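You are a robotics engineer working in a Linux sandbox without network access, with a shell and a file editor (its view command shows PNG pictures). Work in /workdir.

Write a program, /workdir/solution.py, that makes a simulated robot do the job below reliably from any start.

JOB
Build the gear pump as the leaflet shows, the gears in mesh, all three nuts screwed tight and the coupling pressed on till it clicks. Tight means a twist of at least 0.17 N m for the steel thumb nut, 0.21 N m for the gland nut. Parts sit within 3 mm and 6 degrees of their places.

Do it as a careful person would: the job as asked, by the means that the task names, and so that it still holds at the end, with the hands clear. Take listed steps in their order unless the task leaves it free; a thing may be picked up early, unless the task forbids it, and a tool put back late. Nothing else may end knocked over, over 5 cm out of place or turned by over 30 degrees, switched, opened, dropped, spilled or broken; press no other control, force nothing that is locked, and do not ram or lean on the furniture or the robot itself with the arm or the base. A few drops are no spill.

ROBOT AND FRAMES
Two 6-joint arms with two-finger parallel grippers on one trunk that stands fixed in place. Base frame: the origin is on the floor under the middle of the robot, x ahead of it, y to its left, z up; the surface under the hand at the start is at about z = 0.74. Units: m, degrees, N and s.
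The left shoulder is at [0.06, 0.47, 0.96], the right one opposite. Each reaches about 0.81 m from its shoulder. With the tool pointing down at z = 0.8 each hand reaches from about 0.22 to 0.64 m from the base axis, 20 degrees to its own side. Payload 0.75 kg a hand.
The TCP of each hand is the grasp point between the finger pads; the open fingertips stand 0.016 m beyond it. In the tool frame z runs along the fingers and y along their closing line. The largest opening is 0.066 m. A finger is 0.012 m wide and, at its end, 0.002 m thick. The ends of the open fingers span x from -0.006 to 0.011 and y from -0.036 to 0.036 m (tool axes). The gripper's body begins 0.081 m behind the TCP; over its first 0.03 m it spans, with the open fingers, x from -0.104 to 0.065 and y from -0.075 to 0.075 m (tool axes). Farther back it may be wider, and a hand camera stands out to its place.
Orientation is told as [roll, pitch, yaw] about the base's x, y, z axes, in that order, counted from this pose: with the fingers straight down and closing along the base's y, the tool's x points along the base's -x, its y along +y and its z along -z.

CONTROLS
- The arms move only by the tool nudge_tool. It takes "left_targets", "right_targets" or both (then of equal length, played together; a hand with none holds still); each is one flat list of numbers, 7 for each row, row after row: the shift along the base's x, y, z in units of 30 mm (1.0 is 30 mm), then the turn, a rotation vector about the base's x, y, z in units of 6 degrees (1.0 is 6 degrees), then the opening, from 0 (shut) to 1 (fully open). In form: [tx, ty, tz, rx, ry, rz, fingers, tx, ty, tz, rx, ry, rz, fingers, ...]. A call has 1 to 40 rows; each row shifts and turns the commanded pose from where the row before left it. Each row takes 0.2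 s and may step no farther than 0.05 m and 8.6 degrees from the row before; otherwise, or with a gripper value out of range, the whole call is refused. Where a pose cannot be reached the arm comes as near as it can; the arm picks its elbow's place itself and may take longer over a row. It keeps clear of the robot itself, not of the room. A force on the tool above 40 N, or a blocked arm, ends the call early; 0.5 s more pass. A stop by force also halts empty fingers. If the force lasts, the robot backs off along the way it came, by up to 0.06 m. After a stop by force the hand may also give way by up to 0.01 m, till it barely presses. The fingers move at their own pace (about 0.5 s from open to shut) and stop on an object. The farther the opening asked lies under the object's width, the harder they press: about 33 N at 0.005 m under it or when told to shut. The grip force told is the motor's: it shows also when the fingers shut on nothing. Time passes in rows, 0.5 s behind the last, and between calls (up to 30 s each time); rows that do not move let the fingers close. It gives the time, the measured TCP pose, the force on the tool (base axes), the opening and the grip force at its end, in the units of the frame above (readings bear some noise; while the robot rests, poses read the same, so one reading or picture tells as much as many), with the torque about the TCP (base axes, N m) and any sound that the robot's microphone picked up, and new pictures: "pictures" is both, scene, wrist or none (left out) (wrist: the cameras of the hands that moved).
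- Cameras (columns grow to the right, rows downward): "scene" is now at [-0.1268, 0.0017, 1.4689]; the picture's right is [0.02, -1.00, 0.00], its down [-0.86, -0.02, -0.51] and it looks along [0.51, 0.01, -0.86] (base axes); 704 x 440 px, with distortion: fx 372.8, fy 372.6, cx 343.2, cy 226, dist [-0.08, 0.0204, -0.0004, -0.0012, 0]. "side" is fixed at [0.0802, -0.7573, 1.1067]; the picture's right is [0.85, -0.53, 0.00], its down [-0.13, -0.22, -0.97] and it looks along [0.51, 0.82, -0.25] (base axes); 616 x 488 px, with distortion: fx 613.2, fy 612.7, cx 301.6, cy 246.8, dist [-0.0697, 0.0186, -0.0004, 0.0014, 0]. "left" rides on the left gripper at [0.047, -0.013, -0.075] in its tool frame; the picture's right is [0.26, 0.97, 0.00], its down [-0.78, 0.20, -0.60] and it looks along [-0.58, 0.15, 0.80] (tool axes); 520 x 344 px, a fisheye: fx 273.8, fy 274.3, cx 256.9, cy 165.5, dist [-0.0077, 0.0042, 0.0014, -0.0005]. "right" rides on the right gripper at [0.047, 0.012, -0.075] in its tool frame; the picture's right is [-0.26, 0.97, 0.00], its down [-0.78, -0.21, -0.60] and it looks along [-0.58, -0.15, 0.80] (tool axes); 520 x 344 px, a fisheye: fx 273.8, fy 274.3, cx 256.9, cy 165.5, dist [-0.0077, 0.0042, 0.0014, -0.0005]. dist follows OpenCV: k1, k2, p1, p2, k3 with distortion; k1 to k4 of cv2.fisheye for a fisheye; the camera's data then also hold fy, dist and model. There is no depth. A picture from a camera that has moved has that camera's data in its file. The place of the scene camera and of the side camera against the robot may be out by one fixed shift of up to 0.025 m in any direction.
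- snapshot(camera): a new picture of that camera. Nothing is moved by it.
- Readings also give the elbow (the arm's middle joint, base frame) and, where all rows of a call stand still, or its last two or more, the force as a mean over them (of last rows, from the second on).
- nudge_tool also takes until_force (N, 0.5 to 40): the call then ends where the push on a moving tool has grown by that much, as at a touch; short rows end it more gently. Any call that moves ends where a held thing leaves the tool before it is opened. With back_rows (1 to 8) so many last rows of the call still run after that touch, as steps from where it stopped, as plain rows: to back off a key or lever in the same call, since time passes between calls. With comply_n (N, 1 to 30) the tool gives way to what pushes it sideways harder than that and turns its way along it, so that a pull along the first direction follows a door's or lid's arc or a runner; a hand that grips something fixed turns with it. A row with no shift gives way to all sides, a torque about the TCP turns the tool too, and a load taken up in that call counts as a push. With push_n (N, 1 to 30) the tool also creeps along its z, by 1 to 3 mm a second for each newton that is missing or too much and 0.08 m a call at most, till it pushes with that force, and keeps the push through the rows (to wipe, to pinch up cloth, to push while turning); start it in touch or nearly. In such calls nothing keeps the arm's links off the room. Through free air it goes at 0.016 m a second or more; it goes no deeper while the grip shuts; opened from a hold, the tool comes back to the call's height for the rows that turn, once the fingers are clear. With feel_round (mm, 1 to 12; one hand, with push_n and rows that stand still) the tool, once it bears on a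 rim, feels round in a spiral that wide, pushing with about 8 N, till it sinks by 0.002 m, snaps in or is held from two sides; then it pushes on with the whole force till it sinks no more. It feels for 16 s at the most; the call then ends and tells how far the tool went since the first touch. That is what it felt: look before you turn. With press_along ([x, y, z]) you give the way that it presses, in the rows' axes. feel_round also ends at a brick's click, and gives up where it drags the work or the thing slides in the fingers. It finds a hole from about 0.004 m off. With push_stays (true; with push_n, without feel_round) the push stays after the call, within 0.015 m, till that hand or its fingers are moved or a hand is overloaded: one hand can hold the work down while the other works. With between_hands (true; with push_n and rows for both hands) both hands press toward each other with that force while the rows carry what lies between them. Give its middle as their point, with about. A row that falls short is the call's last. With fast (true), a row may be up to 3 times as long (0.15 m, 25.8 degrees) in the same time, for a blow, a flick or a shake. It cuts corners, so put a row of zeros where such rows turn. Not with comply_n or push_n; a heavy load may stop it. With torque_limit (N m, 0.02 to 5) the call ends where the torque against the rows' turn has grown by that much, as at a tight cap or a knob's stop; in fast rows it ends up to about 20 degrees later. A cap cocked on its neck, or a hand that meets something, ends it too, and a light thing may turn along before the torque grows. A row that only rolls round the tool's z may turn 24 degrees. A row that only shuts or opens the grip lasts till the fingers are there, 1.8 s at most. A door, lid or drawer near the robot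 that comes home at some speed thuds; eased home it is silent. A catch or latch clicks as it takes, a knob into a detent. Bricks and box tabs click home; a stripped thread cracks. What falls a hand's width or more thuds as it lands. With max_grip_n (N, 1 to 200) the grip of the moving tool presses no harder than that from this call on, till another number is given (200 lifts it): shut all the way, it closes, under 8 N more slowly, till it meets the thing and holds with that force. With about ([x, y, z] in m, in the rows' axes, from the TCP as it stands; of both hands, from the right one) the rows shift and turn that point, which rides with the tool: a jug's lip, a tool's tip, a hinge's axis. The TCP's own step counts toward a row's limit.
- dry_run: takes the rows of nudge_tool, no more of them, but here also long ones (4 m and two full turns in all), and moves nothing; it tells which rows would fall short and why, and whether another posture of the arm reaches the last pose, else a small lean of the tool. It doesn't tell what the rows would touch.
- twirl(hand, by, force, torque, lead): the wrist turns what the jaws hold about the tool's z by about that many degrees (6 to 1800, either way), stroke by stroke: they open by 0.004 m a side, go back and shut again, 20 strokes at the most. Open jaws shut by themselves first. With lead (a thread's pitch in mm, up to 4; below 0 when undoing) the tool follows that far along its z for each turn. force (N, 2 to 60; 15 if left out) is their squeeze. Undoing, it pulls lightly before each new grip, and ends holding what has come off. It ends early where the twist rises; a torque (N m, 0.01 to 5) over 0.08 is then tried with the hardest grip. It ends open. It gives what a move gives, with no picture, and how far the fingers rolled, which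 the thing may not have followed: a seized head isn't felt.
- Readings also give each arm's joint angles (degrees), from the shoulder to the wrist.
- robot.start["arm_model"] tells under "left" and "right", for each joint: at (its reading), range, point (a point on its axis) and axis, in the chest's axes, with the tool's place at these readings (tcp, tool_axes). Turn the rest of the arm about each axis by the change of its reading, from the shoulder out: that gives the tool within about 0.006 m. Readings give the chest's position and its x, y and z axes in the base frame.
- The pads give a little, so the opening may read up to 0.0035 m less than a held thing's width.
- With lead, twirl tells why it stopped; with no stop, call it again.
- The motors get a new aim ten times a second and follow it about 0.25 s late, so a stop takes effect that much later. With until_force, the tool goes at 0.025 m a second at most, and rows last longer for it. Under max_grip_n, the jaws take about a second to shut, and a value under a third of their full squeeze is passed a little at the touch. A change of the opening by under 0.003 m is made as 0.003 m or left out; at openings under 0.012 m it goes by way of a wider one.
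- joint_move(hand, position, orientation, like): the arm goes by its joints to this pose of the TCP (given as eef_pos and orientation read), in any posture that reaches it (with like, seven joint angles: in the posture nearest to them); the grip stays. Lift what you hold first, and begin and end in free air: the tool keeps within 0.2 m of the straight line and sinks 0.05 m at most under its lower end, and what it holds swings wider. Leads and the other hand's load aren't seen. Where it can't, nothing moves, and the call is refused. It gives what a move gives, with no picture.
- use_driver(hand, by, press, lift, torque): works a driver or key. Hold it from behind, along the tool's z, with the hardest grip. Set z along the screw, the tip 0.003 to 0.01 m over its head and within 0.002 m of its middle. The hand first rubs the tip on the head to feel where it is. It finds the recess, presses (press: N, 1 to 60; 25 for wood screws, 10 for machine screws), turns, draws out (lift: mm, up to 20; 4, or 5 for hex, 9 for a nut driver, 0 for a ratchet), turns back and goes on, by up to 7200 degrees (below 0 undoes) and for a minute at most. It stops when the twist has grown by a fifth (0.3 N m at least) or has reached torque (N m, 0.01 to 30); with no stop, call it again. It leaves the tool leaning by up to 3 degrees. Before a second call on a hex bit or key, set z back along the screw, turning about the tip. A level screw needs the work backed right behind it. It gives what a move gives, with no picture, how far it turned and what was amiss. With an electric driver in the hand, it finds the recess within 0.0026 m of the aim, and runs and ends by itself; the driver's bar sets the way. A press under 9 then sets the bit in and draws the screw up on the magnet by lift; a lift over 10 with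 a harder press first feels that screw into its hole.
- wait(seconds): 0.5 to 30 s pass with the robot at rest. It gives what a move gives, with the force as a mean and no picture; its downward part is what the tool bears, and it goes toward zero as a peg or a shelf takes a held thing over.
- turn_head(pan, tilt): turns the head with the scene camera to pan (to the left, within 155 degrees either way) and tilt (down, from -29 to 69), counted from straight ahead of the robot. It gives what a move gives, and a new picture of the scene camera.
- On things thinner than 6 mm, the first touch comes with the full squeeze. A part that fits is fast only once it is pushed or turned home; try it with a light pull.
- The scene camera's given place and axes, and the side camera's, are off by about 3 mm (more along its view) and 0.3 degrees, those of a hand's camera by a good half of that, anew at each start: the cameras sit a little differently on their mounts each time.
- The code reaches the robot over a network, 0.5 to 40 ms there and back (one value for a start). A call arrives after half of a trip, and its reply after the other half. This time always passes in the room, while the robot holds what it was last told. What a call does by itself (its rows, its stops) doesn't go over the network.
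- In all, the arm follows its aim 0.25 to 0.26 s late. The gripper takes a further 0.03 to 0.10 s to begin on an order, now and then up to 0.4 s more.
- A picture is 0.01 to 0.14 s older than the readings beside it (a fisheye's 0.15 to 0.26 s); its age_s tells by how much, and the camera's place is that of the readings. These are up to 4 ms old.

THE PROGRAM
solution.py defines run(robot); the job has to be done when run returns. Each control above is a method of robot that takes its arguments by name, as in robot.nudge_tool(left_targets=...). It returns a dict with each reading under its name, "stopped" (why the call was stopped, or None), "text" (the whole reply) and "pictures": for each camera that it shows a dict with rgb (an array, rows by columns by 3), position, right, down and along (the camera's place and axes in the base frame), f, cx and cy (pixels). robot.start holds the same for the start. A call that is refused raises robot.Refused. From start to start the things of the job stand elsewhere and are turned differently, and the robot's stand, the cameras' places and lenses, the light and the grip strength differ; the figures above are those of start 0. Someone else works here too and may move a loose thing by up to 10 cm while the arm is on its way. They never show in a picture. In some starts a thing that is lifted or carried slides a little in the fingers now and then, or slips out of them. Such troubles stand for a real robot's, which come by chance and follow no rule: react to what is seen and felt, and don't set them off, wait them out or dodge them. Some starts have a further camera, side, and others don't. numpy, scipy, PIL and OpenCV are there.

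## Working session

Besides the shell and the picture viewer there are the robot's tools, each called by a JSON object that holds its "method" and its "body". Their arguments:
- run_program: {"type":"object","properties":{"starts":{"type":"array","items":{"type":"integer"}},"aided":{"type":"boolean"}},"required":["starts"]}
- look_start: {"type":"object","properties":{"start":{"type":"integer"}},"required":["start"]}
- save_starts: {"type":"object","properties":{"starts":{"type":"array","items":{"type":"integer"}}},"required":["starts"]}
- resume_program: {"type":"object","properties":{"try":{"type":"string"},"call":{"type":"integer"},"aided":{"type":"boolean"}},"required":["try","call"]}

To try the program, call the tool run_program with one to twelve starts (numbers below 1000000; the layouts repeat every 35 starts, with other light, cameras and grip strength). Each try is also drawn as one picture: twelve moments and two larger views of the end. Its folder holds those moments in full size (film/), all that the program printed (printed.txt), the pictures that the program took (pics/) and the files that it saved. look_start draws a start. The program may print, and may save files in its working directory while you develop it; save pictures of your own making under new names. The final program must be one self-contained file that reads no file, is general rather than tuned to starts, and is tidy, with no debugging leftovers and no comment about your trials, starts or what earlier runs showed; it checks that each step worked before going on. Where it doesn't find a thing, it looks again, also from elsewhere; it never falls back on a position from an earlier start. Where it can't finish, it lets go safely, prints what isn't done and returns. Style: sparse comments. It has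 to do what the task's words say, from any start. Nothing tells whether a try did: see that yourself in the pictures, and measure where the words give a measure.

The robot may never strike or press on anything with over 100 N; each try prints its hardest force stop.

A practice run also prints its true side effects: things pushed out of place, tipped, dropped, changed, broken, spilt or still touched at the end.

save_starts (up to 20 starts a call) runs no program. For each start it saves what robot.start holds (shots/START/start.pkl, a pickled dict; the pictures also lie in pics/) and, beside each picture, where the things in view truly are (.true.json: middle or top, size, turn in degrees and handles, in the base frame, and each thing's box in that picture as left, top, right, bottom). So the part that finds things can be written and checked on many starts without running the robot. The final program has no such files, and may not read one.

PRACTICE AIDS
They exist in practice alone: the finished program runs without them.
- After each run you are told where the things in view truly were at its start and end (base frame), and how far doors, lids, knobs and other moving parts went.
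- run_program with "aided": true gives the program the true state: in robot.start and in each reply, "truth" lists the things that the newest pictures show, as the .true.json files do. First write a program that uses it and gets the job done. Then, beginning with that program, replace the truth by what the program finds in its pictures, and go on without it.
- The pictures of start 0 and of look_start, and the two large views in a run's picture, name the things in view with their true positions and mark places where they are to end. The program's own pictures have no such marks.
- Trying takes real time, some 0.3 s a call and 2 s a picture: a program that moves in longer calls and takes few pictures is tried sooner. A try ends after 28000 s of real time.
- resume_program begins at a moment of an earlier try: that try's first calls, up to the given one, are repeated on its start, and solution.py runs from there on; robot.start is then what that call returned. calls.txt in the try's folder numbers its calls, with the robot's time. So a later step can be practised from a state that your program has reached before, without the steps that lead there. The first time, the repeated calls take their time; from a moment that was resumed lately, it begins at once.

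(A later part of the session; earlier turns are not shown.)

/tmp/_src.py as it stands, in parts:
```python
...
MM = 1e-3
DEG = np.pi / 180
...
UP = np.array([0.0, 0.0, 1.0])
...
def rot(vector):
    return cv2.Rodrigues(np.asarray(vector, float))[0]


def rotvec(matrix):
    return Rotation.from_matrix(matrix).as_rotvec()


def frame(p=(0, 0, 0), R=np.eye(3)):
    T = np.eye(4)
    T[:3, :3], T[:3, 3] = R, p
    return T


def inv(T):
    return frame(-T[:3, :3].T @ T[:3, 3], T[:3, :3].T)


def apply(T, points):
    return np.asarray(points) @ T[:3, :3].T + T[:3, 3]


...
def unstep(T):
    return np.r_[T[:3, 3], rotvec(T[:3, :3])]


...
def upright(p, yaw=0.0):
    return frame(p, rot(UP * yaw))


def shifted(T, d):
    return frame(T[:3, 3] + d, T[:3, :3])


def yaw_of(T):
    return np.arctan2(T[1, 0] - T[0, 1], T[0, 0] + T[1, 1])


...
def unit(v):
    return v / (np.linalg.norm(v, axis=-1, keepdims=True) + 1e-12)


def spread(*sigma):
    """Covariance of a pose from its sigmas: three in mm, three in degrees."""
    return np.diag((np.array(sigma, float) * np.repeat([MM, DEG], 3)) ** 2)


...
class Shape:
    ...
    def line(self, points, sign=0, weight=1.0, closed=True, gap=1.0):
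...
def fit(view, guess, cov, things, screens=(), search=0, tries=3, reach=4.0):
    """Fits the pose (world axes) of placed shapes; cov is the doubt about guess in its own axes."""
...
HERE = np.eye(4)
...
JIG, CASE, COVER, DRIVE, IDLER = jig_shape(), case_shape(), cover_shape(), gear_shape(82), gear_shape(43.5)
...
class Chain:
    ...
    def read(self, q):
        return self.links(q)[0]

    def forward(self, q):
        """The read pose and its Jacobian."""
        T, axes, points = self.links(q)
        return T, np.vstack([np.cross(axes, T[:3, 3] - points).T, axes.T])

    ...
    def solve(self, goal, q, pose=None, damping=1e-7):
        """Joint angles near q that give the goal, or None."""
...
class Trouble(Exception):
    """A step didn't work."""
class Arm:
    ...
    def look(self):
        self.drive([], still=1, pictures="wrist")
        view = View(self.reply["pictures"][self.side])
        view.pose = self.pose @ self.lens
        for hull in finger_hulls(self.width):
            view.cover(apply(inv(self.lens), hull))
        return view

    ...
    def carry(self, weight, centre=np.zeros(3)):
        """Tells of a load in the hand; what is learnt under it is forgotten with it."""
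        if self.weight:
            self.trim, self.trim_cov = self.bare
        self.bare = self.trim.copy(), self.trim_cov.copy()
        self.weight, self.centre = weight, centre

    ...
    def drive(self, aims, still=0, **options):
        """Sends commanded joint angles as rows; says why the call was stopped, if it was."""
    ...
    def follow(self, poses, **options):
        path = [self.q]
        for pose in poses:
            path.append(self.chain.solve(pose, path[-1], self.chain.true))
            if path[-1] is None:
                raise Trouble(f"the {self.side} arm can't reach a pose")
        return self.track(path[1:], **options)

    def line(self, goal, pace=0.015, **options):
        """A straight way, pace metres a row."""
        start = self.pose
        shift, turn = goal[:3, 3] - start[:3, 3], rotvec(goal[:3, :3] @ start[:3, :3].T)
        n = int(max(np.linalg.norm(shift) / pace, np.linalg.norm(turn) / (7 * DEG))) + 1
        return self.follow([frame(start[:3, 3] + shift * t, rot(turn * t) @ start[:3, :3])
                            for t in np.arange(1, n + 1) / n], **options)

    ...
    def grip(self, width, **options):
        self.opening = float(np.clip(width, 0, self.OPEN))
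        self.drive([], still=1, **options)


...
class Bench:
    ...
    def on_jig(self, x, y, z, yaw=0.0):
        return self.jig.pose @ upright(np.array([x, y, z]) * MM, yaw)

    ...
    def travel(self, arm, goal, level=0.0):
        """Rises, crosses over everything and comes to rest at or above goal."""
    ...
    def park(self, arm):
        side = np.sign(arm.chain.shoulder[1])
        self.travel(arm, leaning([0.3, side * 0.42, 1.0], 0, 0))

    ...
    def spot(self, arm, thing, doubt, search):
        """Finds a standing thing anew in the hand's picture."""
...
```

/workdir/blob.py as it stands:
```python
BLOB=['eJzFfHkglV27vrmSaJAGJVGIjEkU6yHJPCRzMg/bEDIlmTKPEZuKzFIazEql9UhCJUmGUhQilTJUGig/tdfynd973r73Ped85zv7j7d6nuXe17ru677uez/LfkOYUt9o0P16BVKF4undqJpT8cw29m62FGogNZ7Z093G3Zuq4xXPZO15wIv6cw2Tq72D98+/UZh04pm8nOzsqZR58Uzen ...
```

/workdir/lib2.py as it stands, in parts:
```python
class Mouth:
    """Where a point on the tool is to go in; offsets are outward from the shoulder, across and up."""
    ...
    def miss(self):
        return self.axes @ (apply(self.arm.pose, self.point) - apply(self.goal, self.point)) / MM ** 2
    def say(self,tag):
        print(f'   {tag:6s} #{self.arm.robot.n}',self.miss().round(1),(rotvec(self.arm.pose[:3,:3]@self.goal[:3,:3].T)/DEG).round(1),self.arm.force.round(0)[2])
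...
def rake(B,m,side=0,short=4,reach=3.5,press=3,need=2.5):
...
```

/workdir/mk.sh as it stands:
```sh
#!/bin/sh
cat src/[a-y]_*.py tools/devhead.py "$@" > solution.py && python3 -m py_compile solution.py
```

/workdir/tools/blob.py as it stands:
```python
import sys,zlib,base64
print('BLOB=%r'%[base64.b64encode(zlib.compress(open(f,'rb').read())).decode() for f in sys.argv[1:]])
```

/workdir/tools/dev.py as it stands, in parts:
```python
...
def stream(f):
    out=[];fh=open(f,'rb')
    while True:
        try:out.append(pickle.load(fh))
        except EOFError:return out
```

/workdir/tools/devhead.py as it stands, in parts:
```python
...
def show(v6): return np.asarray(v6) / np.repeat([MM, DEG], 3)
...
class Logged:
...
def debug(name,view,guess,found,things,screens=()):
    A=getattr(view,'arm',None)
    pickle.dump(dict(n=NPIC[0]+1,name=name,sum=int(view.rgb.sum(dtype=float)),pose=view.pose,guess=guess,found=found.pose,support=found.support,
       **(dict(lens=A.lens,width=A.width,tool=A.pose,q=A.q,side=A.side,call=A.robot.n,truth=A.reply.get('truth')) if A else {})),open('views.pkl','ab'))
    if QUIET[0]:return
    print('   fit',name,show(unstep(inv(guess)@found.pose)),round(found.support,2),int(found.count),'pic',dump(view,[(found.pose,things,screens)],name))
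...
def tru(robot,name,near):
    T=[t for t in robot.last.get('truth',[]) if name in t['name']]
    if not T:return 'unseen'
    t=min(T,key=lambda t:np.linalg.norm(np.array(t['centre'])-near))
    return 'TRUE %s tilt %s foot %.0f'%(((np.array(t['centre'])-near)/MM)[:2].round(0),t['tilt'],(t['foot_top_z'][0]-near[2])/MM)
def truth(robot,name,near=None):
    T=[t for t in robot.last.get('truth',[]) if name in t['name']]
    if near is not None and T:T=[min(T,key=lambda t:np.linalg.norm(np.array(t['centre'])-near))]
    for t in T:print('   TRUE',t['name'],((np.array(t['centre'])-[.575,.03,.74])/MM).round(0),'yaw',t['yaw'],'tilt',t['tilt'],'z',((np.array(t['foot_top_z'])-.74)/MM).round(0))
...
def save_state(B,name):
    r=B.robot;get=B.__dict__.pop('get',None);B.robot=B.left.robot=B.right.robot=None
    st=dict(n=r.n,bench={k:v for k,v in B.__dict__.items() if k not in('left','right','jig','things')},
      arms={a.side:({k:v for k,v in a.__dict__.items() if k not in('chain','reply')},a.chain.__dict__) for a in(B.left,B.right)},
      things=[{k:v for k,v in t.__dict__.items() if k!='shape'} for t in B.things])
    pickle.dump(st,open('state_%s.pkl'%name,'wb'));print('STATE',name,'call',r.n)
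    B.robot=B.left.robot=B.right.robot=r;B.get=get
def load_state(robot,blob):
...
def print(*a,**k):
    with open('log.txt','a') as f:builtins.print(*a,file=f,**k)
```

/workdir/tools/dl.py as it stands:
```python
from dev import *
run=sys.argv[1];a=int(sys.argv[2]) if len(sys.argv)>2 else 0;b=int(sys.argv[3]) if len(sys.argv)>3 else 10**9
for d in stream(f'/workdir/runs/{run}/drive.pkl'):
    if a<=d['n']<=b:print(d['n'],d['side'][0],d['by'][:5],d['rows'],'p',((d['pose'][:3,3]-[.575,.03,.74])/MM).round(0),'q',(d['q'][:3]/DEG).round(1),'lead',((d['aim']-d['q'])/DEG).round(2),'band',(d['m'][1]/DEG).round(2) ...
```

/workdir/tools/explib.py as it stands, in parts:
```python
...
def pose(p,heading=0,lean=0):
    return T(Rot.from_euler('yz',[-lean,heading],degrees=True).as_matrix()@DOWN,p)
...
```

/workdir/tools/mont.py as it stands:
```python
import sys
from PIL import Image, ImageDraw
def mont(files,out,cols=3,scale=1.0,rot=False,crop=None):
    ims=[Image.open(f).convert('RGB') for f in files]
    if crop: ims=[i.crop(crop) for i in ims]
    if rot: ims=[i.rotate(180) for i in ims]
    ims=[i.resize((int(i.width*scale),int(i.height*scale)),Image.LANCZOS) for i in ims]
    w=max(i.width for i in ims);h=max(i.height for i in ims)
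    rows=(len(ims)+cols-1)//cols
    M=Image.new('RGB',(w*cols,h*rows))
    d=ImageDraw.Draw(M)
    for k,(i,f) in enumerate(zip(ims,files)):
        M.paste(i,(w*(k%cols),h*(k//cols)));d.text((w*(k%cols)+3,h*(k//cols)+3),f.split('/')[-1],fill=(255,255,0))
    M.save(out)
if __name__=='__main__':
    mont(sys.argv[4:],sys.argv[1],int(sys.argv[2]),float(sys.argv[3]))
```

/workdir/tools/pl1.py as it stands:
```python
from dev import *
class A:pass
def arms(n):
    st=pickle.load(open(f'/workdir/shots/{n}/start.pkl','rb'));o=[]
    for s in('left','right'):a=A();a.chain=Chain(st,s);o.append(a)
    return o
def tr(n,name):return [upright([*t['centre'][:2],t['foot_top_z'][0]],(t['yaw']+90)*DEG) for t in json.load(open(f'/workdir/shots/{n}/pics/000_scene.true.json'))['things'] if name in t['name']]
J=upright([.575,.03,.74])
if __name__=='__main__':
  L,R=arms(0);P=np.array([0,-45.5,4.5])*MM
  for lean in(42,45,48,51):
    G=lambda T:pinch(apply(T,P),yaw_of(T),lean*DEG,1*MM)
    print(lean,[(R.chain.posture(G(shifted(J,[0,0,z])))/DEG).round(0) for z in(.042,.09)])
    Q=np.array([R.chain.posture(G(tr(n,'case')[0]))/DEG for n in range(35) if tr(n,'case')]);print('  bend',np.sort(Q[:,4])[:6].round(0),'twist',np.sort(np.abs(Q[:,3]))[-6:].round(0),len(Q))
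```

View /workdir/pics/m.png

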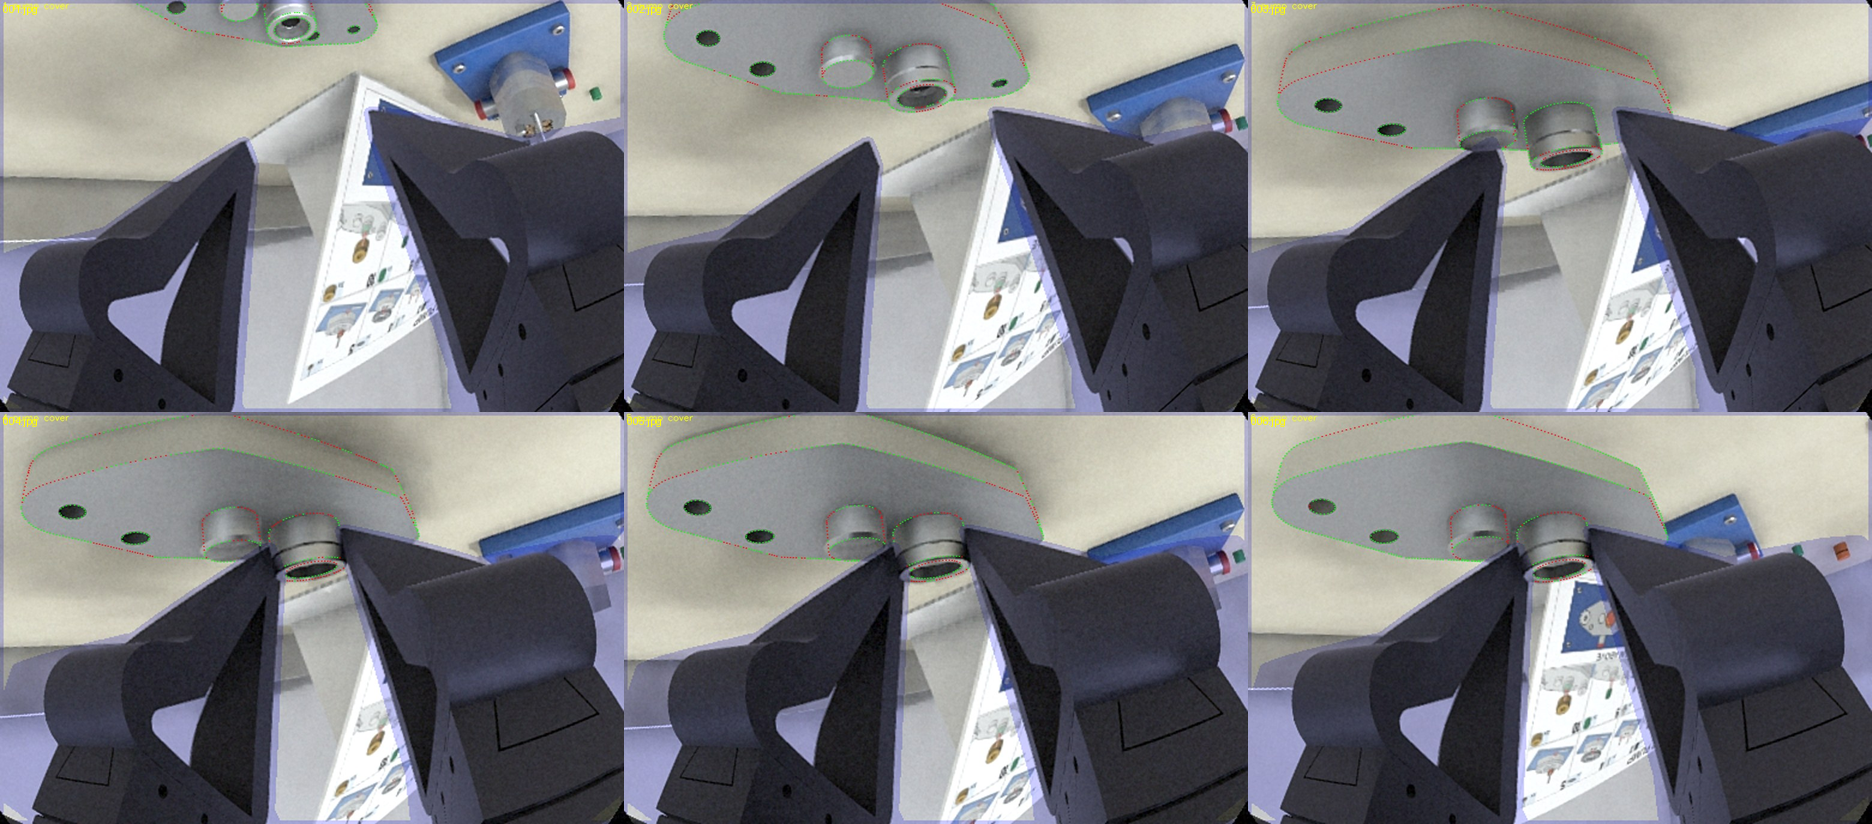

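```bash
cd /workdir
cat > exp22.py <<'E'
def cover_on(B,A,th,held):
    robot=B.robot;N=np.array([0,12.5*MM,0]);F=np.array([0,-54*MM,0]);S=B.on_jig(0,0,0)
    def at(z,yaw=0,x=0,y=0):return S@frame(N+np.array([x,y,z])*MM,rot([0,0,yaw*DEG]))@frame(-N)@inv(held)
    def where(tag):
        T=inv(S)@A.pose@held;n=(apply(T,N)-N)/MM
        print(f'  {tag:6s} #{robot.n}',n.round(1),(rotvec(T[:3,:3])/DEG).round(1),A.force.round(0),(A.q[1:3]/DEG).round(1),((A.aim-A.q)/DEG).round(1));return n,rotvec(T[:3,:3])/DEG
    def see():
        nonlocal held
        v=A.look();g=A.pose@held;things=[(COVER,HERE)]
        f=fit(v,g,spread(.5,.5,.5,2,2,.5),things,[],4);debug('cover',v,g,f,things);held=inv(A.pose)@f.pose;th.pose=f.pose
        doubt=A.chain.doubt(A.q,B.jig.pose)[1];things=[(JIG,HERE),(CASE,upright([0,0,.042])),(DRIVE,upright([0,.0125,.030],yaw_of(B.get('drive')[0].pose)))]
        f=fit(v,B.jig.pose,spread(3,3,3,1,1,1),things,[(COVER,th.pose)],6);debug('jig',v,B.jig.pose,f,things,[(COVER,th.pose)])
    th.pose=None
    B.travel(A,at(150,0,-6,-6),B.table+.19);where('over');A.line(at(138,0,-5,-5),.006);see();where('high');A.line(at(126,0,-4,-4),.004);see();where('high')
    m=Mouth(A,at(112),apply(held,N))
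    ok=rake(B,m,short=3);truth(robot,'cover');truth(robot,'drive');see()
    if not ok:raise Trouble('shaft')
    for z in(103,96,89,83,78,73,68,62,56):
        n,r=where('z');A.line(at(z,0,*(n[:2]*.7)),.002,free=False)
        if z in(89,78,56):see();truth(robot,'cover')
    where('end')
    A.grip(.03);A.carry(0);A.line(shifted(A.pose,[0,0,.004]),.004);A.line(shifted(A.pose,-A.pose[:3,2]*.04),.01);A.line(shifted(A.pose,[0,0,.04]))
    th.pose=B.on_jig(0,0,58);B.spot(A,th,spread(1,1,3,1,1,1),8);print('seat',show(unstep(inv(B.on_jig(0,0,58))@th.pose)));truth(robot,'cover')
    th.pose=B.on_jig(0,0,58);B.park(A)
def run(robot):
    robot=Logged(robot);B=load_state(robot,BLOB);L,R=B.left,B.right;QUIET[0]=0
    th=B.get('cover')[0];A=R;held=inv(A.pose)@th.pose
    z0=A.pose[2,3]
    def st(tag):print(tag,robot.n,'z',((A.pose[2,3]-z0)/MM).round(1),'r',np.linalg.norm((A.pose@held)[:2,3]-A.chain.shoulder[:2]).round(3),(A.q/DEG).round(1),((A.aim-A.q)/DEG).round(2),A.force)
    A.carry(5.5,apply(held,[0,0,.006]))
    inward=unit((A.chain.shoulder-A.pose[:3,3])*[1,1,0]);P=A.pose
    for k in range(5):
        A.line(shifted(P,inward*.02*(k+1)+UP*.004),.005,free=False);st('in')
    A.line(shifted(A.pose,[0,0,.03]),.006);st('lift')
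    A.line(shifted(A.pose,[0,0,.03]),.01);st('lift')
    th.pose=A.pose@held;B.spot(A,th,spread(1,1,1,2,2,1),8);held=inv(A.pose)@th.pose
    cover_on(B,A,th,held);save_state(B,'cover')
E
python3 tools/blob.py runs/034_start0/state_grip.pkl > blob.py; ./mk.sh blob.py lib1.py lib2.py exp22.py; python3 tools/mock.py 0; tail -20 /tmp/mock/log.txt
```

```text
   fit jig [-0.32  0.16  0.23 -0.02 -0.07  0.  ] 0.08 6 pic 7
  z      #279 [ -1.3  -1.2 104.1] [ 0. -0.  0.] [ 0. -0. -1.] [55.8 47.2] [-0.1 -0.5 -0.2  0.1 -0.4 -0.1]
  z      #280 [  0.3   0.4 105.6] [ 0.3 -0.3  0. ] [ 0. -0. -1.] [56.2 46.4] [-0.  -0.5 -0.8  0.  -0.1 -0.1]
  z      #281 [ 1.5  1.4 98.6] [ 0.3 -0.3 -0. ] [ 0. -0. -1.] [57.1 45.9] [-0.  -0.5 -0.8  0.1 -0.4 -0.1]
   fit cover [ 0.03  0.1  -0.03 -0.09 -0.03 -0.07] 0.05 18 pic 8
   fit jig [ 0.46  0.41  0.13 -0.26  0.05  0.06] 0.04 4 pic 9
  z      #283 [ 1.4  1.2 88.8] [-0.1 -0.1 -0.1] [ 0. -0. -1.] [58.  45.9] [-0.  -0.5 -0.7  0.1 -0.4 -0.1]
  z      #284 [ 0.7  1.7 83.1] [ 0.1 -0.1  0.1] [ 0. -0. -1.] [58.4 46.3] [-0.1 -0.5 -0.2  0.1 -0.4 -0.1]
   fit cover [ 0.01  0.12 -0.01 -0.08  0.05 -0.08] 0.05 20 pic 10
   fit jig [ 0.09  0.39  1.18  0.25 -0.   -0.05] 0.04 3 pic 11
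  z      #286 [ 1.   1.4 78. ] [-0.1 -0.1 -0. ] [ 0. -0. -1.] [58.8 46.5] [-0.  -0.5 -0.2 -0.1 -0.4  0.1]
  z      #287 [ 0.4  1.8 73.1] [ 0.1 -0.1  0.1] [ 0. -0. -1.] [59.1 46.9] [-0.1 -0.5 -0.2  0.1 -0.4 -0.1]
  z      #288 [ 0.6  1.4 68.1] [ 0.  -0.1  0. ] [ 0. -0. -1.] [59.5 47.1] [-0.  -0.5 -0.2 -0.1 -0.4  0.1]
  z      #289 [ 0.4  1.6 62.1] [ 0.1 -0.1  0.1] [ 0. -0. -1.] [60.1 47.2] [-0.1 -0.5 -0.2  0.1 -0.4 -0.1]
   fit cover [ 0.05  0.13  0.03  0.02 -0.13 -0.1 ] 0.05 21 pic 12
   fit jig [-0.3   0.11 -1.04 -0.04 -0.08 -0.15] 0.05 11 pic 13
  end    #291 [ 0.6  1.5 56.1] [ 0.1 -0.2 -0.1] [ 0. -0. -1.] [60.6 47.3] [-0.  -0.5 -0.2  0.  -0.4 -0. ]
   fit pump cover [-0.41  0.75  0.9  -0.12 -0.03 -0.25] 0.03 6 pic 14
seat [0. 0. 0. 0. 0. 0.]
STATE cover call 297
```

{"method": "resume_program", "body": {"try": "034_start0", "call": 261, "aided": true}}

```text
start 0: the program crashed; ended at 409 s after 21 calls; force stops 0; side effects: gp cover is still touched; gp cover does not stay where it was left; picture: runs/035_start0/film.png
truly, at the start (base frame, m): dowel pin middle [0.585, 0.25, 0.76], turned -90.0 degrees; dowel pin middle [0.585, 0.202, 0.76], turned -90.0 degrees; carbon bush middle [0.416, 0.087, 0.747], turned -119.0 degrees; carbon bush middle [0.363, 0.126, 0.747], turned -54.0 degrees; gear case middle [0.494, -0.177, 0.748], turned -93.0 degrees; drive gear middle [0.585, 0.364, 0.785], turned -79.0 degrees; idler gear middle [0.585, 0.304, 0.766], turned -79.0 degrees; pump cover middle [0.658, -0.192, 0.752], turned -77.0 degrees; shaft seal middle [0.473, 0.183, 0.747], turned -88.0 degrees; steel thumb nut middle [0.388, -0.088, 0.75], turned -84.0 degrees; steel thumb nut middle [0.313, -0.071, 0.75], turned -68.0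 degrees; gland nut middle [0.362, -0.218, 0.75], turned -69.0 degrees; shaft coupling middle [0.389, 0.285, 0.752], turned -64.0 degrees
truly, at the end (base frame, m): dowel pin middle [0.589, -0.006, 0.787], turned -146.0 degrees; dowel pin middle [0.589, 0.066, 0.787], turned -59.0 degrees; gear case middle [0.575, 0.031, 0.79], turned -90.0 degrees; drive gear middle [0.577, 0.045, 0.812], turned -157.0 degrees; idler gear middle [0.575, 0.018, 0.792], turned -149.0 degrees; pump cover middle [0.579, 0.033, 0.864], turned -90.0 degrees; shaft seal middle [0.473, 0.183, 0.747], turned -88.0 degrees; steel thumb nut middle [0.388, -0.088, 0.75], turned -84.0 degrees; steel thumb nut middle [0.313, -0.071, 0.75], turned -68.0 degrees; gland nut middle [0.362, -0.218, 0.75], turned -69.0 degrees; shaft coupling middle [0.389, 0.285, 0.752], turned -64.0 degrees; gear pump leaflet middle [0.759, 0.129, 0.873], turned -86.0 degrees
Traceback (most recent call last):
  File "solution.py", line 1158, in run
    cover_on(B,A,th,held);save_state(B,'cover')
    ~~~~~~~~^^^^^^^^^^^^^
  File "solution.py", line 1138, in cover_on
    if not ok:raise Trouble('shaft')
              ^^^^^^^^^^^^^^^^^^^^^^
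<run_path>.Trouble: shaft
```

```bash
cd /workdir; cat runs/035_start0/log.txt; python3 tools/mont.py pics/m.png 3 0.6 runs/035_start0/dbg/*.jpg; cd tools; python3 dl.py 035_start0
```

```text
in 262 z 0.1 r 0.641 [ 16.7  54.9  70.2  61.   32.4 -83.8] [-0.02 -3.81 -0.36  0.46 -0.09  0.02] [ 20.7   5.6 -16.3]
in 263 z 6.2 r 0.623 [ 16.4  51.   77.3  66.6  30.9 -90.6] [-0.05 -3.17 -0.29  0.32 -0.08  0.17] [ 15.1   3.8 -14.4]
in 264 z 6.9 r 0.601 [ 16.   47.7  84.2  71.8  30.  -97. ] [-0.04 -2.75 -0.63  0.61 -0.24 -0.06] [ 13.2   3.7 -13.5]
in 265 z 4.3 r 0.583 [  15.7   45.5   89.7   77.5   29.4 -103.8] [-0.08 -3.21 -0.06  0.38 -0.2   0.19] [ 12.7   3.6 -13. ]
in 266 z 3.6 r 0.562 [  15.    42.9   95.7   83.6   29.1 -111.2] [ 0.16 -3.09 -0.37 -0.44 -0.25  1.13] [ 12.5   3.1 -13. ]
lift 267 z 35.5 r 0.561 [  15.    38.5   96.3   77.2   29.9 -104.1] [-0.04 -2.63 -0.52  0.29  0.18  0.16] [ 10.5   3.5 -13.3]
lift 268 z 66.2 r 0.563 [ 15.   34.8  96.2  71.6  31.  -97.6] [-0.02 -2.84 -1.26 -0.64  0.26  0.97] [  3.7   1.1 -11.7]
   fit pump cover [ 0.05  0.13  0.23  0.28 -0.23  0.1 ] 0.75 316 pic 1
  over   #271 [ -8.2  -6.3 159.3] [ 0.1 -0.3  0.1] [-13. -13.  -5.] [51.5 44.2] [-0.1 -0.2 -3.4  0.1  1.   0. ]
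   fit cover [ 0.01 -0.04 -0.09 -0.05 -0.04 -0.17] 0.69 293 pic 2
   fit jig [-0.15  0.39 -0.02 -0.1  -0.06 -0.06] 0.49 4 pic 3
  high   #273 [ -4.2  -6.3 139.2] [ 0.5 -0.6 -0.1] [-10.  -9.  -3.] [52.8 45.7] [ 0.  -0.2 -3.2 -0.3  0.9  0.5]
   fit cover [ 0.02  0.04 -0.03 -0.06  0.   -0.08] 0.69 291 pic 4
   fit jig [-1.16  1.17 -1.49  0.56  0.22 -0.77] 0.63 38 pic 5
  high   #275 [ -4.   -6.9 124.8] [-0.  -0.1 -0.4] [-11. -10.  -3.] [54.  45.9] [ 0.2 -0.2 -3.2  0.1  0.7 -0.1]
   near   #276 [-5.4 -0.8  1.3] [-0.   0.2 -0.1] -4.0
   land   #277 [-2.1 -0.7  0.2] [ 0.5 -0.5 -0.2] 2.0
   rake   #278 [-0.7 -0.9  0.3] [ 0.6 -0.7 -0.2] 1.0
   rake   #279 [ 1.7 -0.9  0.8] [ 0.8 -0.8 -0.2] 1.0
   rake   #280 [ 2.6 -0.8  0.9] [ 0.6 -0.7 -0.1] 2.0
   rake   #281 [ 4.7 -0.6  0.7] [ 0.6 -0.8 -0.1] 1.0
   TRUE pump cover [  4.   3. 124.] yaw -90.0 tilt 1 z [111. 138.]
   TRUE drive gear [ 2. 15. 72.] yaw -157.0 tilt 5 z [ 30. 115.]
   fit cover [-0.08 -0.02  0.03  0.03 -0.03 -0.02] 0.68 289 pic 6
   fit jig [ 0.12 -0.05  0.46 -0.03 -0.27  0.01] 0.52 29 pic 7
262 r track 6 p [  62. -224.   31.] q [16.7 54.9 70.2] lead [-0.02 -3.81 -0.36  0.46 -0.09  0.02] band -2.21 1.18 F [ 21.   6. -16.] 
263 r track 4 p [  46. -232.   37.] q [16.4 51.  77.3] lead [-0.05 -3.17 -0.29  0.32 -0.08  0.17] band -2.14 1.15 F [ 15.   4. -14.] 
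264 r track 5 p [  26. -240.   38.] q [16.  47.7 84.2] lead [-0.04 -2.75 -0.63  0.61 -0.24 -0.06] band -2.05 1.11 F [ 13.   4. -14.] 
265 r track 4 p [   9. -248.   35.] q [15.7 45.5 89.7] lead [-0.08 -3.21 -0.06  0.38 -0.2   0.19] band -1.98 1.08 F [ 13.   4. -13.] 
266 r track 5 p [  -9. -259.   34.] q [15.  42.9 95.7] lead [ 0.16 -3.09 -0.37 -0.44 -0.25  1.13] band -1.9 1.05 F [ 12.   3. -13.] 
267 r track 7 p [ -10. -259.   66.] q [15.  38.5 96.3] lead [-0.04 -2.63 -0.52  0.29  0.18  0.16] band -1.89 1.04 F [ 10.   4. -13.] 
268 r track 4 p [  -8. -258.   97.] q [15.  34.8 96.2] lead [-0.02 -2.84 -1.26 -0.64  0.26  0.97] band -1.75 1.03 F [  4.   1. -12.] 
269 r look 0 p [  -8. -258.   97.] q [15.  34.7 96.2] lead [-0.02 -2.81 -1.24 -0.55  0.26  0.95] band -1.73 1.03 F [  4.   1. -12.] 
270 r track 5 p [  -8. -259.  189.] q [15.  24.9 92.5] lead [-0.06 -2.66 -1.53  0.2   0.42 -0.02] band -1.71 1.01 F [  2.   1. -12.] 
271 r track 12 p [-12.   3. 189.] q [43.8 51.5 44.2] lead [-0.1  -0.21 -3.35  0.06  0.99  0.04] band -2.31 1.26 F [-13. -13.  -5.] 
272 r track 5 p [ -8.   3. 169.] q [43.5 52.8 45.7] lead [-0.01 -0.23 -3.2  -0.28  0.8   0.51] band -2.3 1.26 F [-11. -10.  -3.] 
273 r look 0 p [ -8.   3. 169.] q [43.5 52.8 45.7] lead [ 0.01 -0.23 -3.21 -0.31  0.9   0.53] band -2.2 1.27 F [-10.  -9.  -3.] 
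274 r track 5 p [ -7.   2. 155.] q [43.5 54.  45.9] lead [ 0.16 -0.23 -3.19  0.11  0.69 -0.11] band -2.2 1.27 F [-14. -13.  -4.] 
275 r look 0 p [ -7.   2. 155.] q [43.5 54.  45.9] lead [ 0.16 -0.24 -3.18  0.11  0.7  -0.11] band -2.01 1.27 F [-11. -10.  -3.] 
276 r track 5 p [ -6.   5. 143.] q [43.5 55.5 45. ] lead [ 0.12 -0.45 -2.63  0.12  0.3  -0.09] band -2.02 1.27 F [-17. -15.  -4.] 
277 r track 5 p [ -4.   7. 142.] q [43.6 56.  44.7] lead [ 0.11 -0.23 -1.69 -0.09  0.41 -0.2 ] band -2.12 1.28 F [-4. -5.  2.] 
278 r slide 5 p [ -3.   8. 142.] q [43.6 56.3 44.3] lead [ 0.17  0.06 -2.29 -0.16  0.93 -0.05] band -2.12 1.28 F [-15. -13.   1.] 
279 r slide 5 p [ -2.   9. 143.] q [43.6 56.9 43.2] lead [ 0.24  0.06 -2.22 -0.3   1.09  0.05] band -2.13 1.28 F [-14. -14.   1.] 
280 r slide 5 p [ -1.  10. 143.] q [43.6 57.4 42. ] lead [ 0.3   0.11 -2.09 -0.35  0.66  0.23] band -2.14 1.29 F [-15. -14.   2.] 
281 r slide 5 p [  0.  12. 143.] q [43.6 58.2 40.5] lead [ 0.32 -0.06 -1.72 -0.28  0.47  0.23] band -2.14 1.29 F [-15. -14.   1.] 
282 r look 0 p [  0.  12. 143.] q [43.6 58.2 40.4] lead [ 0.32 -0.11 -1.63 -0.28  0.44  0.23] band -2.15 1.29 F [-15. -14.   1.] 
```

View /workdir/pics/m.png

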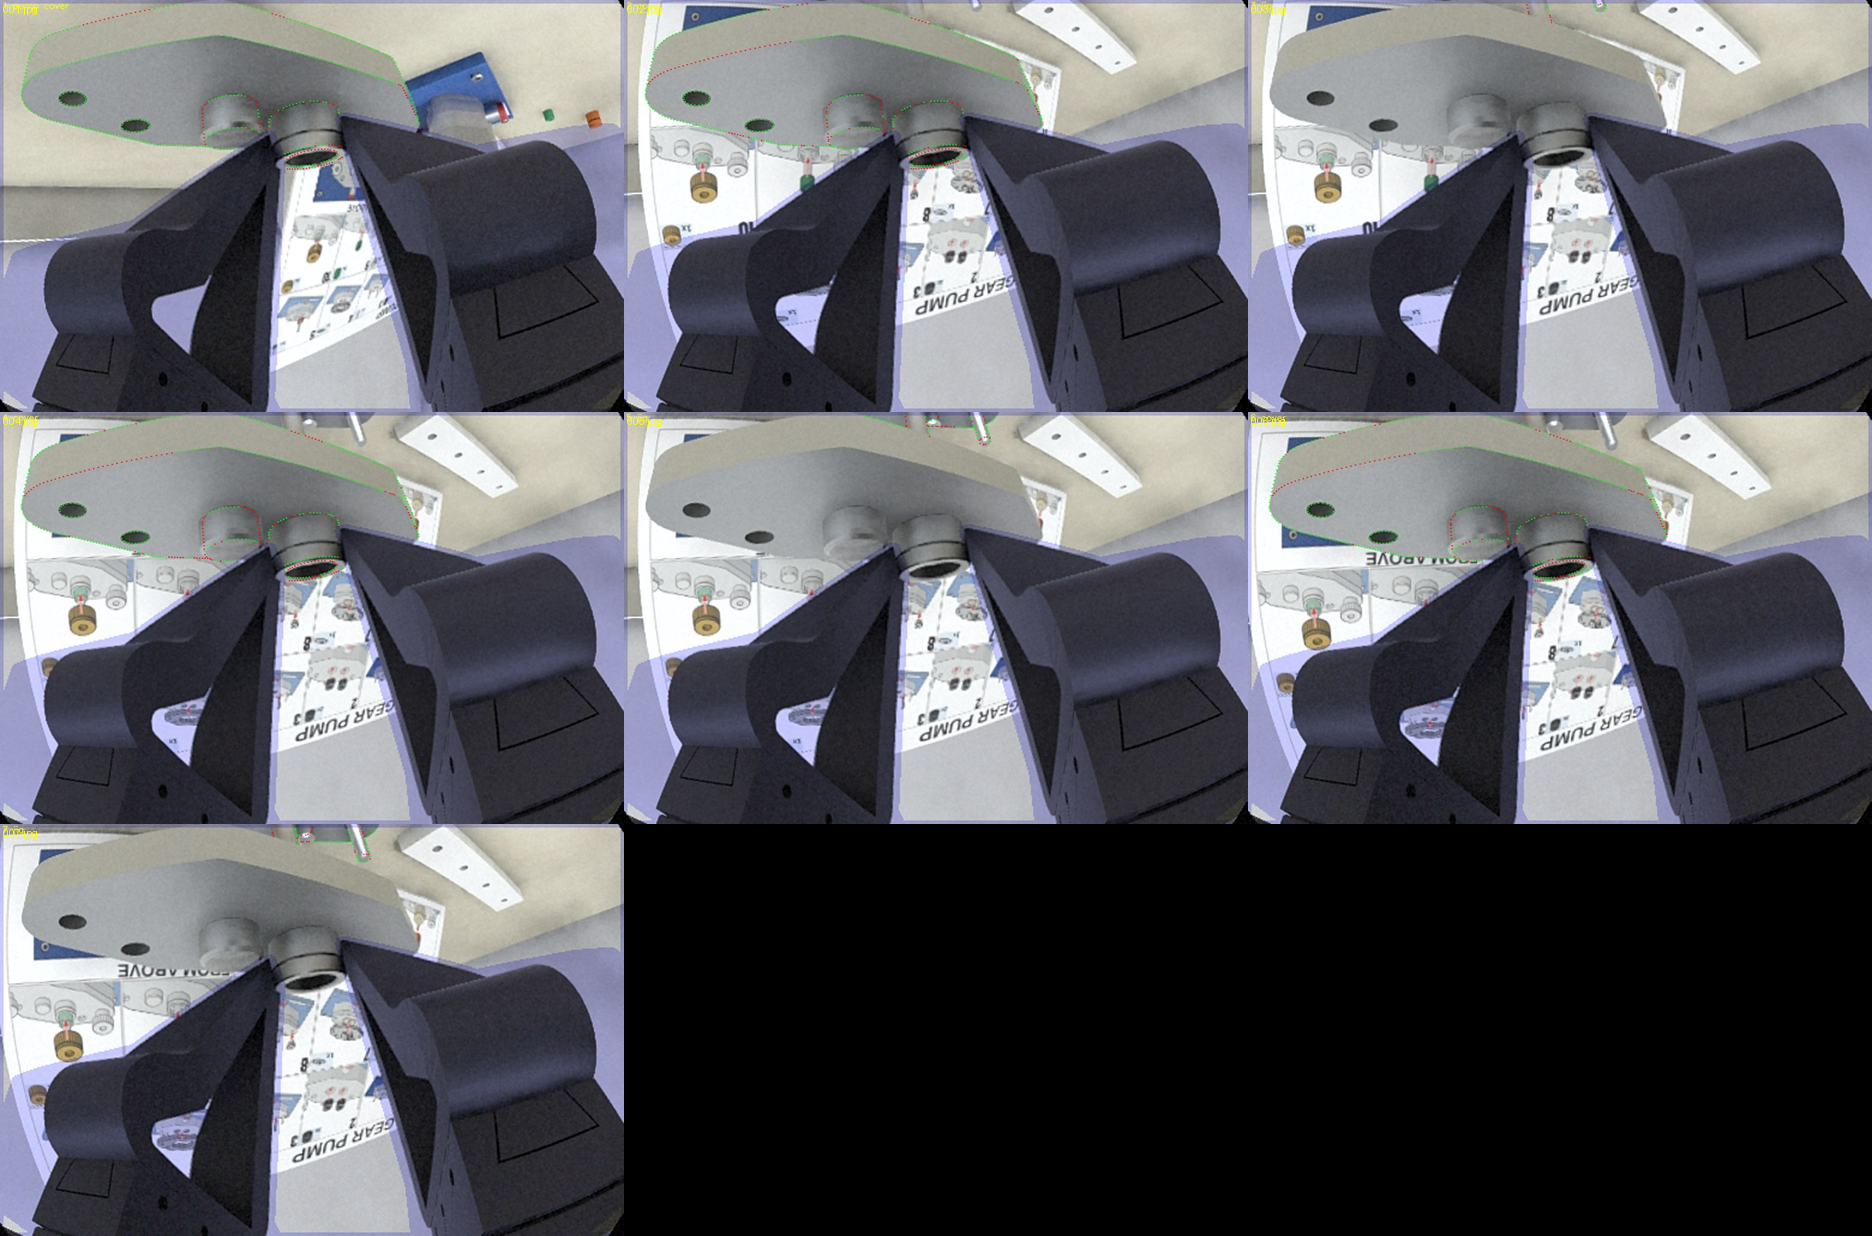

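```bash
cd /workdir/tools; cat > tq.py <<'E'
from pl1 import *
AR={'left':arms(0)[0],'right':arms(0)[1]}
def rows(run):
    for d in stream(f'/workdir/runs/{run}/drive.pkl'):
        c=AR[d['side']].chain;T,Jc=c.forward(d['q']);tau=Jc.T@np.r_[d['F'],d['M']]
        yield d,tau,(d['aim']-d['q'])/DEG,c.load(d['q'])
if __name__=='__main__':
    D=[r for run in('023_start0','033_start0','031_start0') for r in rows(run) if not r[0]['stop']]
    co=[]
    for j in range(6):
        X=np.array([[r[1][j],r[3][j],1] for r in D]);y=np.array([r[2][j] for r in D]);c=np.linalg.lstsq(X,y,rcond=None)[0];print(j,c,(y-X@c).std(),y.std());co.append(c)
    for d,tau,lead,load in rows(sys.argv[1]):
        e=np.array([lead[j]-co[j]@[tau[j],load[j],1] for j in range(6)]);Jc=AR[d['side']].chain.forward(d['q'])[1]
        print(d['n'],d['by'],tau.round(1),lead,e,show(Jc@e*DEG).round(1),d['M'])
E
python3 tq.py 035_start0
```

```text
0 [-0.    0.    0.04] 0.1409733177504172 0.14097345680501858
1 [-0.33  0.34 -0.58] 0.6257041341271972 0.9397123222747839
2 [-0.11  0.37 -0.09] 0.5873576939858008 0.6304023728651016
3 [ 0.28 15.77  0.04] 0.44058132912940196 0.6247695926201868
4 [-0.07  8.42 -0.12] 0.37902104216885024 0.4573871575401221
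5 [1.14 0.   0.16] 0.5913604922987812 0.5960808714642776
262 track [-2.2  6.5 -0.7 -0.2 -2.7 -0. ] [-0.02 -3.81 -0.36  0.46 -0.09  0.02] [-0.06 -0.6  -0.15 -0.   -0.13 -0.12] [ 3.4 -0.1  7.6  0.1 -0.9 -0.1] [-0.01, 0.17, 0.17]
263 track [-1.6  6.1  0.  -0.2 -1.9 -0.1] [-0.05 -3.17 -0.29  0.32 -0.08  0.17] [-0.09 -0.09  0.   -0.11 -0.13  0.07] [ 0.9 -1.2  0.7 -0.1 -0.1 -0.2] [0.08, 0.13, 0.24]
264 track [-1.1  5.7 -0.  -0.1 -1.6 -0. ] [-0.04 -2.75 -0.63  0.61 -0.24 -0.06] [-0.08  0.16 -0.36  0.16 -0.32 -0.21] [ 2.9 -0.9  0.5 -0.1 -0.4 -0.3] [0.09, 0.16, 0.21]
265 track [-1.   5.1 -0.4 -0.  -1.5 -0. ] [-0.08 -3.21 -0.06  0.38 -0.2   0.19] [-0.12 -0.49  0.16 -0.06 -0.33  0.08] [ 1.8 -1.8  3.7 -0.1 -0.4 -0.4] [0.11, 0.12, 0.23]
266 track [-1.2  4.9 -0.7  0.  -1.6 -0. ] [ 0.16 -3.09 -0.37 -0.44 -0.25  1.13] [ 0.12 -0.48 -0.19 -0.89 -0.45  1.02] [ 2.   0.2  4.2 -0.3 -0.3 -0.2] [0.1, 0.06, 0.18]
267 track [-0.9  5.6  0.3 -0.1 -1.7  0.1] [-0.04 -2.63 -0.52  0.29  0.18  0.16] [-0.08  0.22 -0.22 -0.17  0.04 -0.06] [ 0.8 -0.5 -1.1 -0.1 -0.1  0.1] [-0.01, -0.09, -0.16]
268 track [-0.5  6.   2.6 -0.5 -0.9  0.1] [-0.02 -2.84 -1.26 -0.64  0.26  0.97] [-0.06  0.12 -0.69 -1.    0.23  0.7 ] [ 2.3  0.1  1.7 -0.2 -0.2  0.3] [-0.01, -0.07, -0.2]
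269 look [-0.3  6.   2.6 -0.5 -0.9  0.1] [-0.02 -2.81 -1.24 -0.55  0.26  0.95] [-0.06  0.18 -0.65 -0.9   0.23  0.68] [ 2.1  0.1  1.  -0.1 -0.1  0.2] [-0.03, -0.05, -0.19]
270 track [-0.2  6.3  3.6 -0.8 -0.1  0.1] [-0.06 -2.66 -1.53  0.2   0.42 -0.02] [-0.1   0.39 -0.81 -0.17  0.62 -0.3 ] [ 2.   0.7  1.  -0.  -0.2  0.6] [0.04, -0.05, -0.17]
271 track [0.1 3.9 5.1 0.  3.1 0.1] [-0.1  -0.21 -3.35  0.06  0.99  0.04] [-0.14  2.18 -2.42 -0.04  1.79 -0.2 ] [  2.2   0.1 -12.8  -1.2   1.    0.1] [0.16, -0.05, -0.02]
272 track [ 0.5  3.2  4.3 -0.   2.7  0. ] [-0.01 -0.23 -3.2  -0.28  0.8   0.51] [-0.05  1.93 -2.38 -0.38  1.57  0.33] [ 2.2  0.7 -9.7 -0.9  0.7 -0.1] [-0.14, 0.12, -0.02]
273 look [0.4 3.2 4.  0.  2.5 0. ] [ 0.01 -0.23 -3.21 -0.31  0.9   0.53] [-0.03  1.91 -2.41 -0.41  1.66  0.34] [ 2.   0.8 -9.6 -0.9  0.8 -0.1] [-0.13, 0.17, 0.0]
274 track [0.2 4.1 5.5 0.  3.4 0.1] [ 0.16 -0.23 -3.19  0.11  0.69 -0.11] [ 0.13  2.22 -2.23  0.    1.5  -0.35] [ -0.4   2.3 -14.4  -1.2   0.9   0.5] [-0.03, 0.17, 0.01]
275 look [0.1 3.4 4.5 0.  2.8 0.1] [ 0.16 -0.24 -3.18  0.11  0.7  -0.11] [ 0.12  1.99 -2.33  0.    1.47 -0.35] [  0.1   2.7 -10.7  -0.9   0.7   0.5] [-0.05, 0.2, 0.02]
276 track [ 1.   4.5  6.   0.   3.6 -0. ] [ 0.12 -0.45 -2.63  0.12  0.3  -0.09] [ 0.09  2.15 -1.6   0.01  1.12 -0.22] [ -1.1   0.9 -17.4  -1.2   1.1   0.4] [0.13, -0.18, -0.01]
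277 track [-0.4 -1.1  0.3  0.1  0.7  0.1] [ 0.11 -0.23 -1.69 -0.09  0.41 -0.2 ] [ 0.08  0.5  -1.31 -0.21  1.05 -0.46] [ 0.3  1.4  1.1 -0.5 -0.2  0.5] [-0.08, 0.26, 0.02]
278 slide [0.7 0.7 3.3 0.2 2.6 0.1] [ 0.17  0.06 -2.29 -0.16  0.93 -0.05] [ 0.14  1.38 -1.57 -0.31  1.69 -0.34] [-1.6  0.7 -9.5 -1.4  0.7  0.6] [0.15, -0.01, -0.06]
279 slide [-0.4  0.6  3.1 -0.   2.4  0.1] [ 0.24  0.06 -2.22 -0.3   1.09  0.05] [ 0.2   1.35 -1.53 -0.39  1.84 -0.18] [ -2.5   0.8 -10.   -1.5   0.9   0.6] [0.2, -0.1, -0.02]
280 slide [ 0.2 -0.3  2.6  0.1  2.3  0.1] [ 0.3   0.11 -2.09 -0.35  0.66  0.23] [ 0.26  1.1  -1.46 -0.48  1.41  0.  ] [-2.   1.8 -6.3 -1.   0.4  0.5] [0.24, -0.1, 0.0]
281 slide [0.1 0.4 3.1 0.1 2.5 0.1] [ 0.32 -0.06 -1.72 -0.28  0.47  0.23] [ 0.28  1.17 -1.03 -0.4   1.23 -0.03] [ -3.    1.3 -10.   -1.2   0.7   0.5] [0.21, -0.09, -0.04]
282 look [0.  0.3 2.9 0.1 2.4 0.1] [ 0.32 -0.11 -1.63 -0.28  0.44  0.23] [ 0.28  1.09 -0.95 -0.4   1.19 -0.04] [-3.1  1.2 -9.6 -1.2  0.7  0.5] [0.25, -0.1, -0.03]
```

```bash
cd /workdir
cat > lib3.py <<'E'
def hanging(m,offset,shoulder):
    """m.at(offset), pitched about the point so that the shoulder stays at the given angle"""
    A=m.arm;G=m.at(*offset);p=apply(G,m.point)
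    pitched=lambda t:frame(p,rot(m.axes[1]/MM*t*DEG))@frame(-p)@G
    a,b=(A.chain.solve(pitched(t),A.q,A.chain.true)[1] for t in(0,1))
    return pitched(np.clip((shoulder-a)/(b-a),-3,3))
class Belief:
    GRID=np.mgrid[-4:4.1:.2,-4:4.1:.2]
    def __init__(s,capture):
        r2=(s.GRID**2).sum(0);s.p=.8*np.exp(-r2/2/.7**2)/.7**2+.2*np.exp(-r2/2/1.8**2)/1.8**2;s.capture=capture
    def missed(s,w):
        d=np.hypot(s.GRID[0]-w[0],s.GRID[1]-w[1]);s.p=s.p*(1-.85/(1+np.exp((d-s.capture)/.15)))
    def best(s):
        k=np.unravel_index(ndimage.gaussian_filter(s.p,4,mode='constant').argmax(),s.p.shape);return s.GRID[:,k[0],k[1]]
def pecks(B,m,tries=14):
    A=m.arm;b=Belief(1.2);bias=np.zeros(2);rest=A.chain.solve(m.at(-.5,0,1),A.q,A.chain.true)[1]
    for k in range(tries):
        aim=b.best();s=max(A.q[1],rest)
        up=4
        for _ in range(3):
            w=m.miss();A.follow([hanging(m,[*w[:2],max(w[2],2)],s),hanging(m,[*(w[:2]+aim+bias)/2,up],s),hanging(m,[*aim+bias,up],s)],free=False);m.say('up')
            if m.miss()[2]>1.5:break
            up+=3
        s=max(A.q[1],rest);z=m.miss()[2]
        A.follow([hanging(m,[*aim+bias,h],s) for h in np.linspace(z,-6,6)[1:]],free=False);m.say('land');w=m.miss()
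        if -2.5<w[2]<-1 or w[2]>1.2:
            A.follow([hanging(m,[*w[:2],h],s) for h in(-7,-9)],free=False);m.say('press');w=m.miss()
        if w[2]<-2.5:return True
        print('     aim',aim,bias,tru(A.robot,'drive',apply(m.goal,m.point)))
        b.missed(w);bias+=.4*(aim-w[:2])
    return False
E
python3 - <<'E'
s=open('/workdir/exp22.py').read()
s=s.replace("ok=rake(B,m,short=3)","save_state(B,'hover');print(held.tolist());ok=pecks(B,m)")
s=s.replace("at(150,0,-6,-6)","at(145,0,-4,-4)").replace("at(138,0,-5,-5)","at(132,0,-3,-3)").replace("at(126,0,-4,-4)","at(121,0,-2,-2)")
open('/workdir/exp22.py','w').write(s)
E
./mk.sh blob.py lib1.py lib2.py lib3.py exp22.py; python3 tools/mock.py 0; grep -A5 hover /tmp/mock/log.txt
```

```text
STATE hover call 275
[[-0.45256257272996425, -0.5186372485445274, -0.7253981818189412, 0.024366916937485494], [-0.7385382449327867, 0.673883049379615, -0.021045107042477796, -0.008442395126862345], [0.49974831519039153, 0.5262100722914738, -0.6880076898431875, 0.018040352765700984], [0.0, 0.0, 0.0, 1.0]]
   up     #276 [ 0.6 -0.2  4.2] [ 0.1 -0.1  0. ] -1.0
   land   #277 [ 0.9 -0.3 -4.3] [ 0.7 -0.7  0. ] -1.0
   fit cover [ 0.02 -0.   -0.03 -0.05  0.03 -0.07] 0.04 17 pic 6
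   fit jig [ 0.21  0.29  0.65 -0.11 -0.04  0.01] 0.06 5 pic 7
```

{"method": "resume_program", "body": {"try": "034_start0", "call": 261, "aided": true}}

```text
start 0: the program ran to its end; ended at 432 s after 37 calls; force stops 0; side effects: none; picture: runs/036_start0/film.png
truly, at the start (base frame, m): dowel pin middle [0.585, 0.25, 0.76], turned -90.0 degrees; dowel pin middle [0.585, 0.202, 0.76], turned -90.0 degrees; carbon bush middle [0.416, 0.087, 0.747], turned -119.0 degrees; carbon bush middle [0.363, 0.126, 0.747], turned -54.0 degrees; gear case middle [0.494, -0.177, 0.748], turned -93.0 degrees; drive gear middle [0.585, 0.364, 0.785], turned -79.0 degrees; idler gear middle [0.585, 0.304, 0.766], turned -79.0 degrees; pump cover middle [0.658, -0.192, 0.752], turned -77.0 degrees; shaft seal middle [0.473, 0.183, 0.747], turned -88.0 degrees; steel thumb nut middle [0.388, -0.088, 0.75], turned -84.0 degrees; steel thumb nut middle [0.313, -0.071, 0.75], turned -68.0 degrees; gland nut middle [0.362, -0.218, 0.75], turned -69.0 degrees; shaft coupling middle [0.389, 0.285, 0.752], turned -64.0 degrees
truly, at the end (base frame, m): dowel pin middle [0.589, -0.006, 0.787], turned -146.0 degrees; gear case middle [0.575, 0.031, 0.79], turned -90.0 degrees; drive gear middle [0.576, 0.043, 0.811], turned -156.0 degrees; idler gear middle [0.576, 0.018, 0.792], turned -149.0 degrees; pump cover middle [0.576, 0.031, 0.81], turned -90.0 degrees; shaft seal middle [0.473, 0.183, 0.747], turned -88.0 degrees; steel thumb nut middle [0.388, -0.088, 0.75], turned -84.0 degrees; steel thumb nut middle [0.313, -0.071, 0.75], turned -68.0 degrees; gland nut middle [0.362, -0.218, 0.75], turned -69.0 degrees; shaft coupling middle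 [0.389, 0.285, 0.752], turned -64.0 degrees
```

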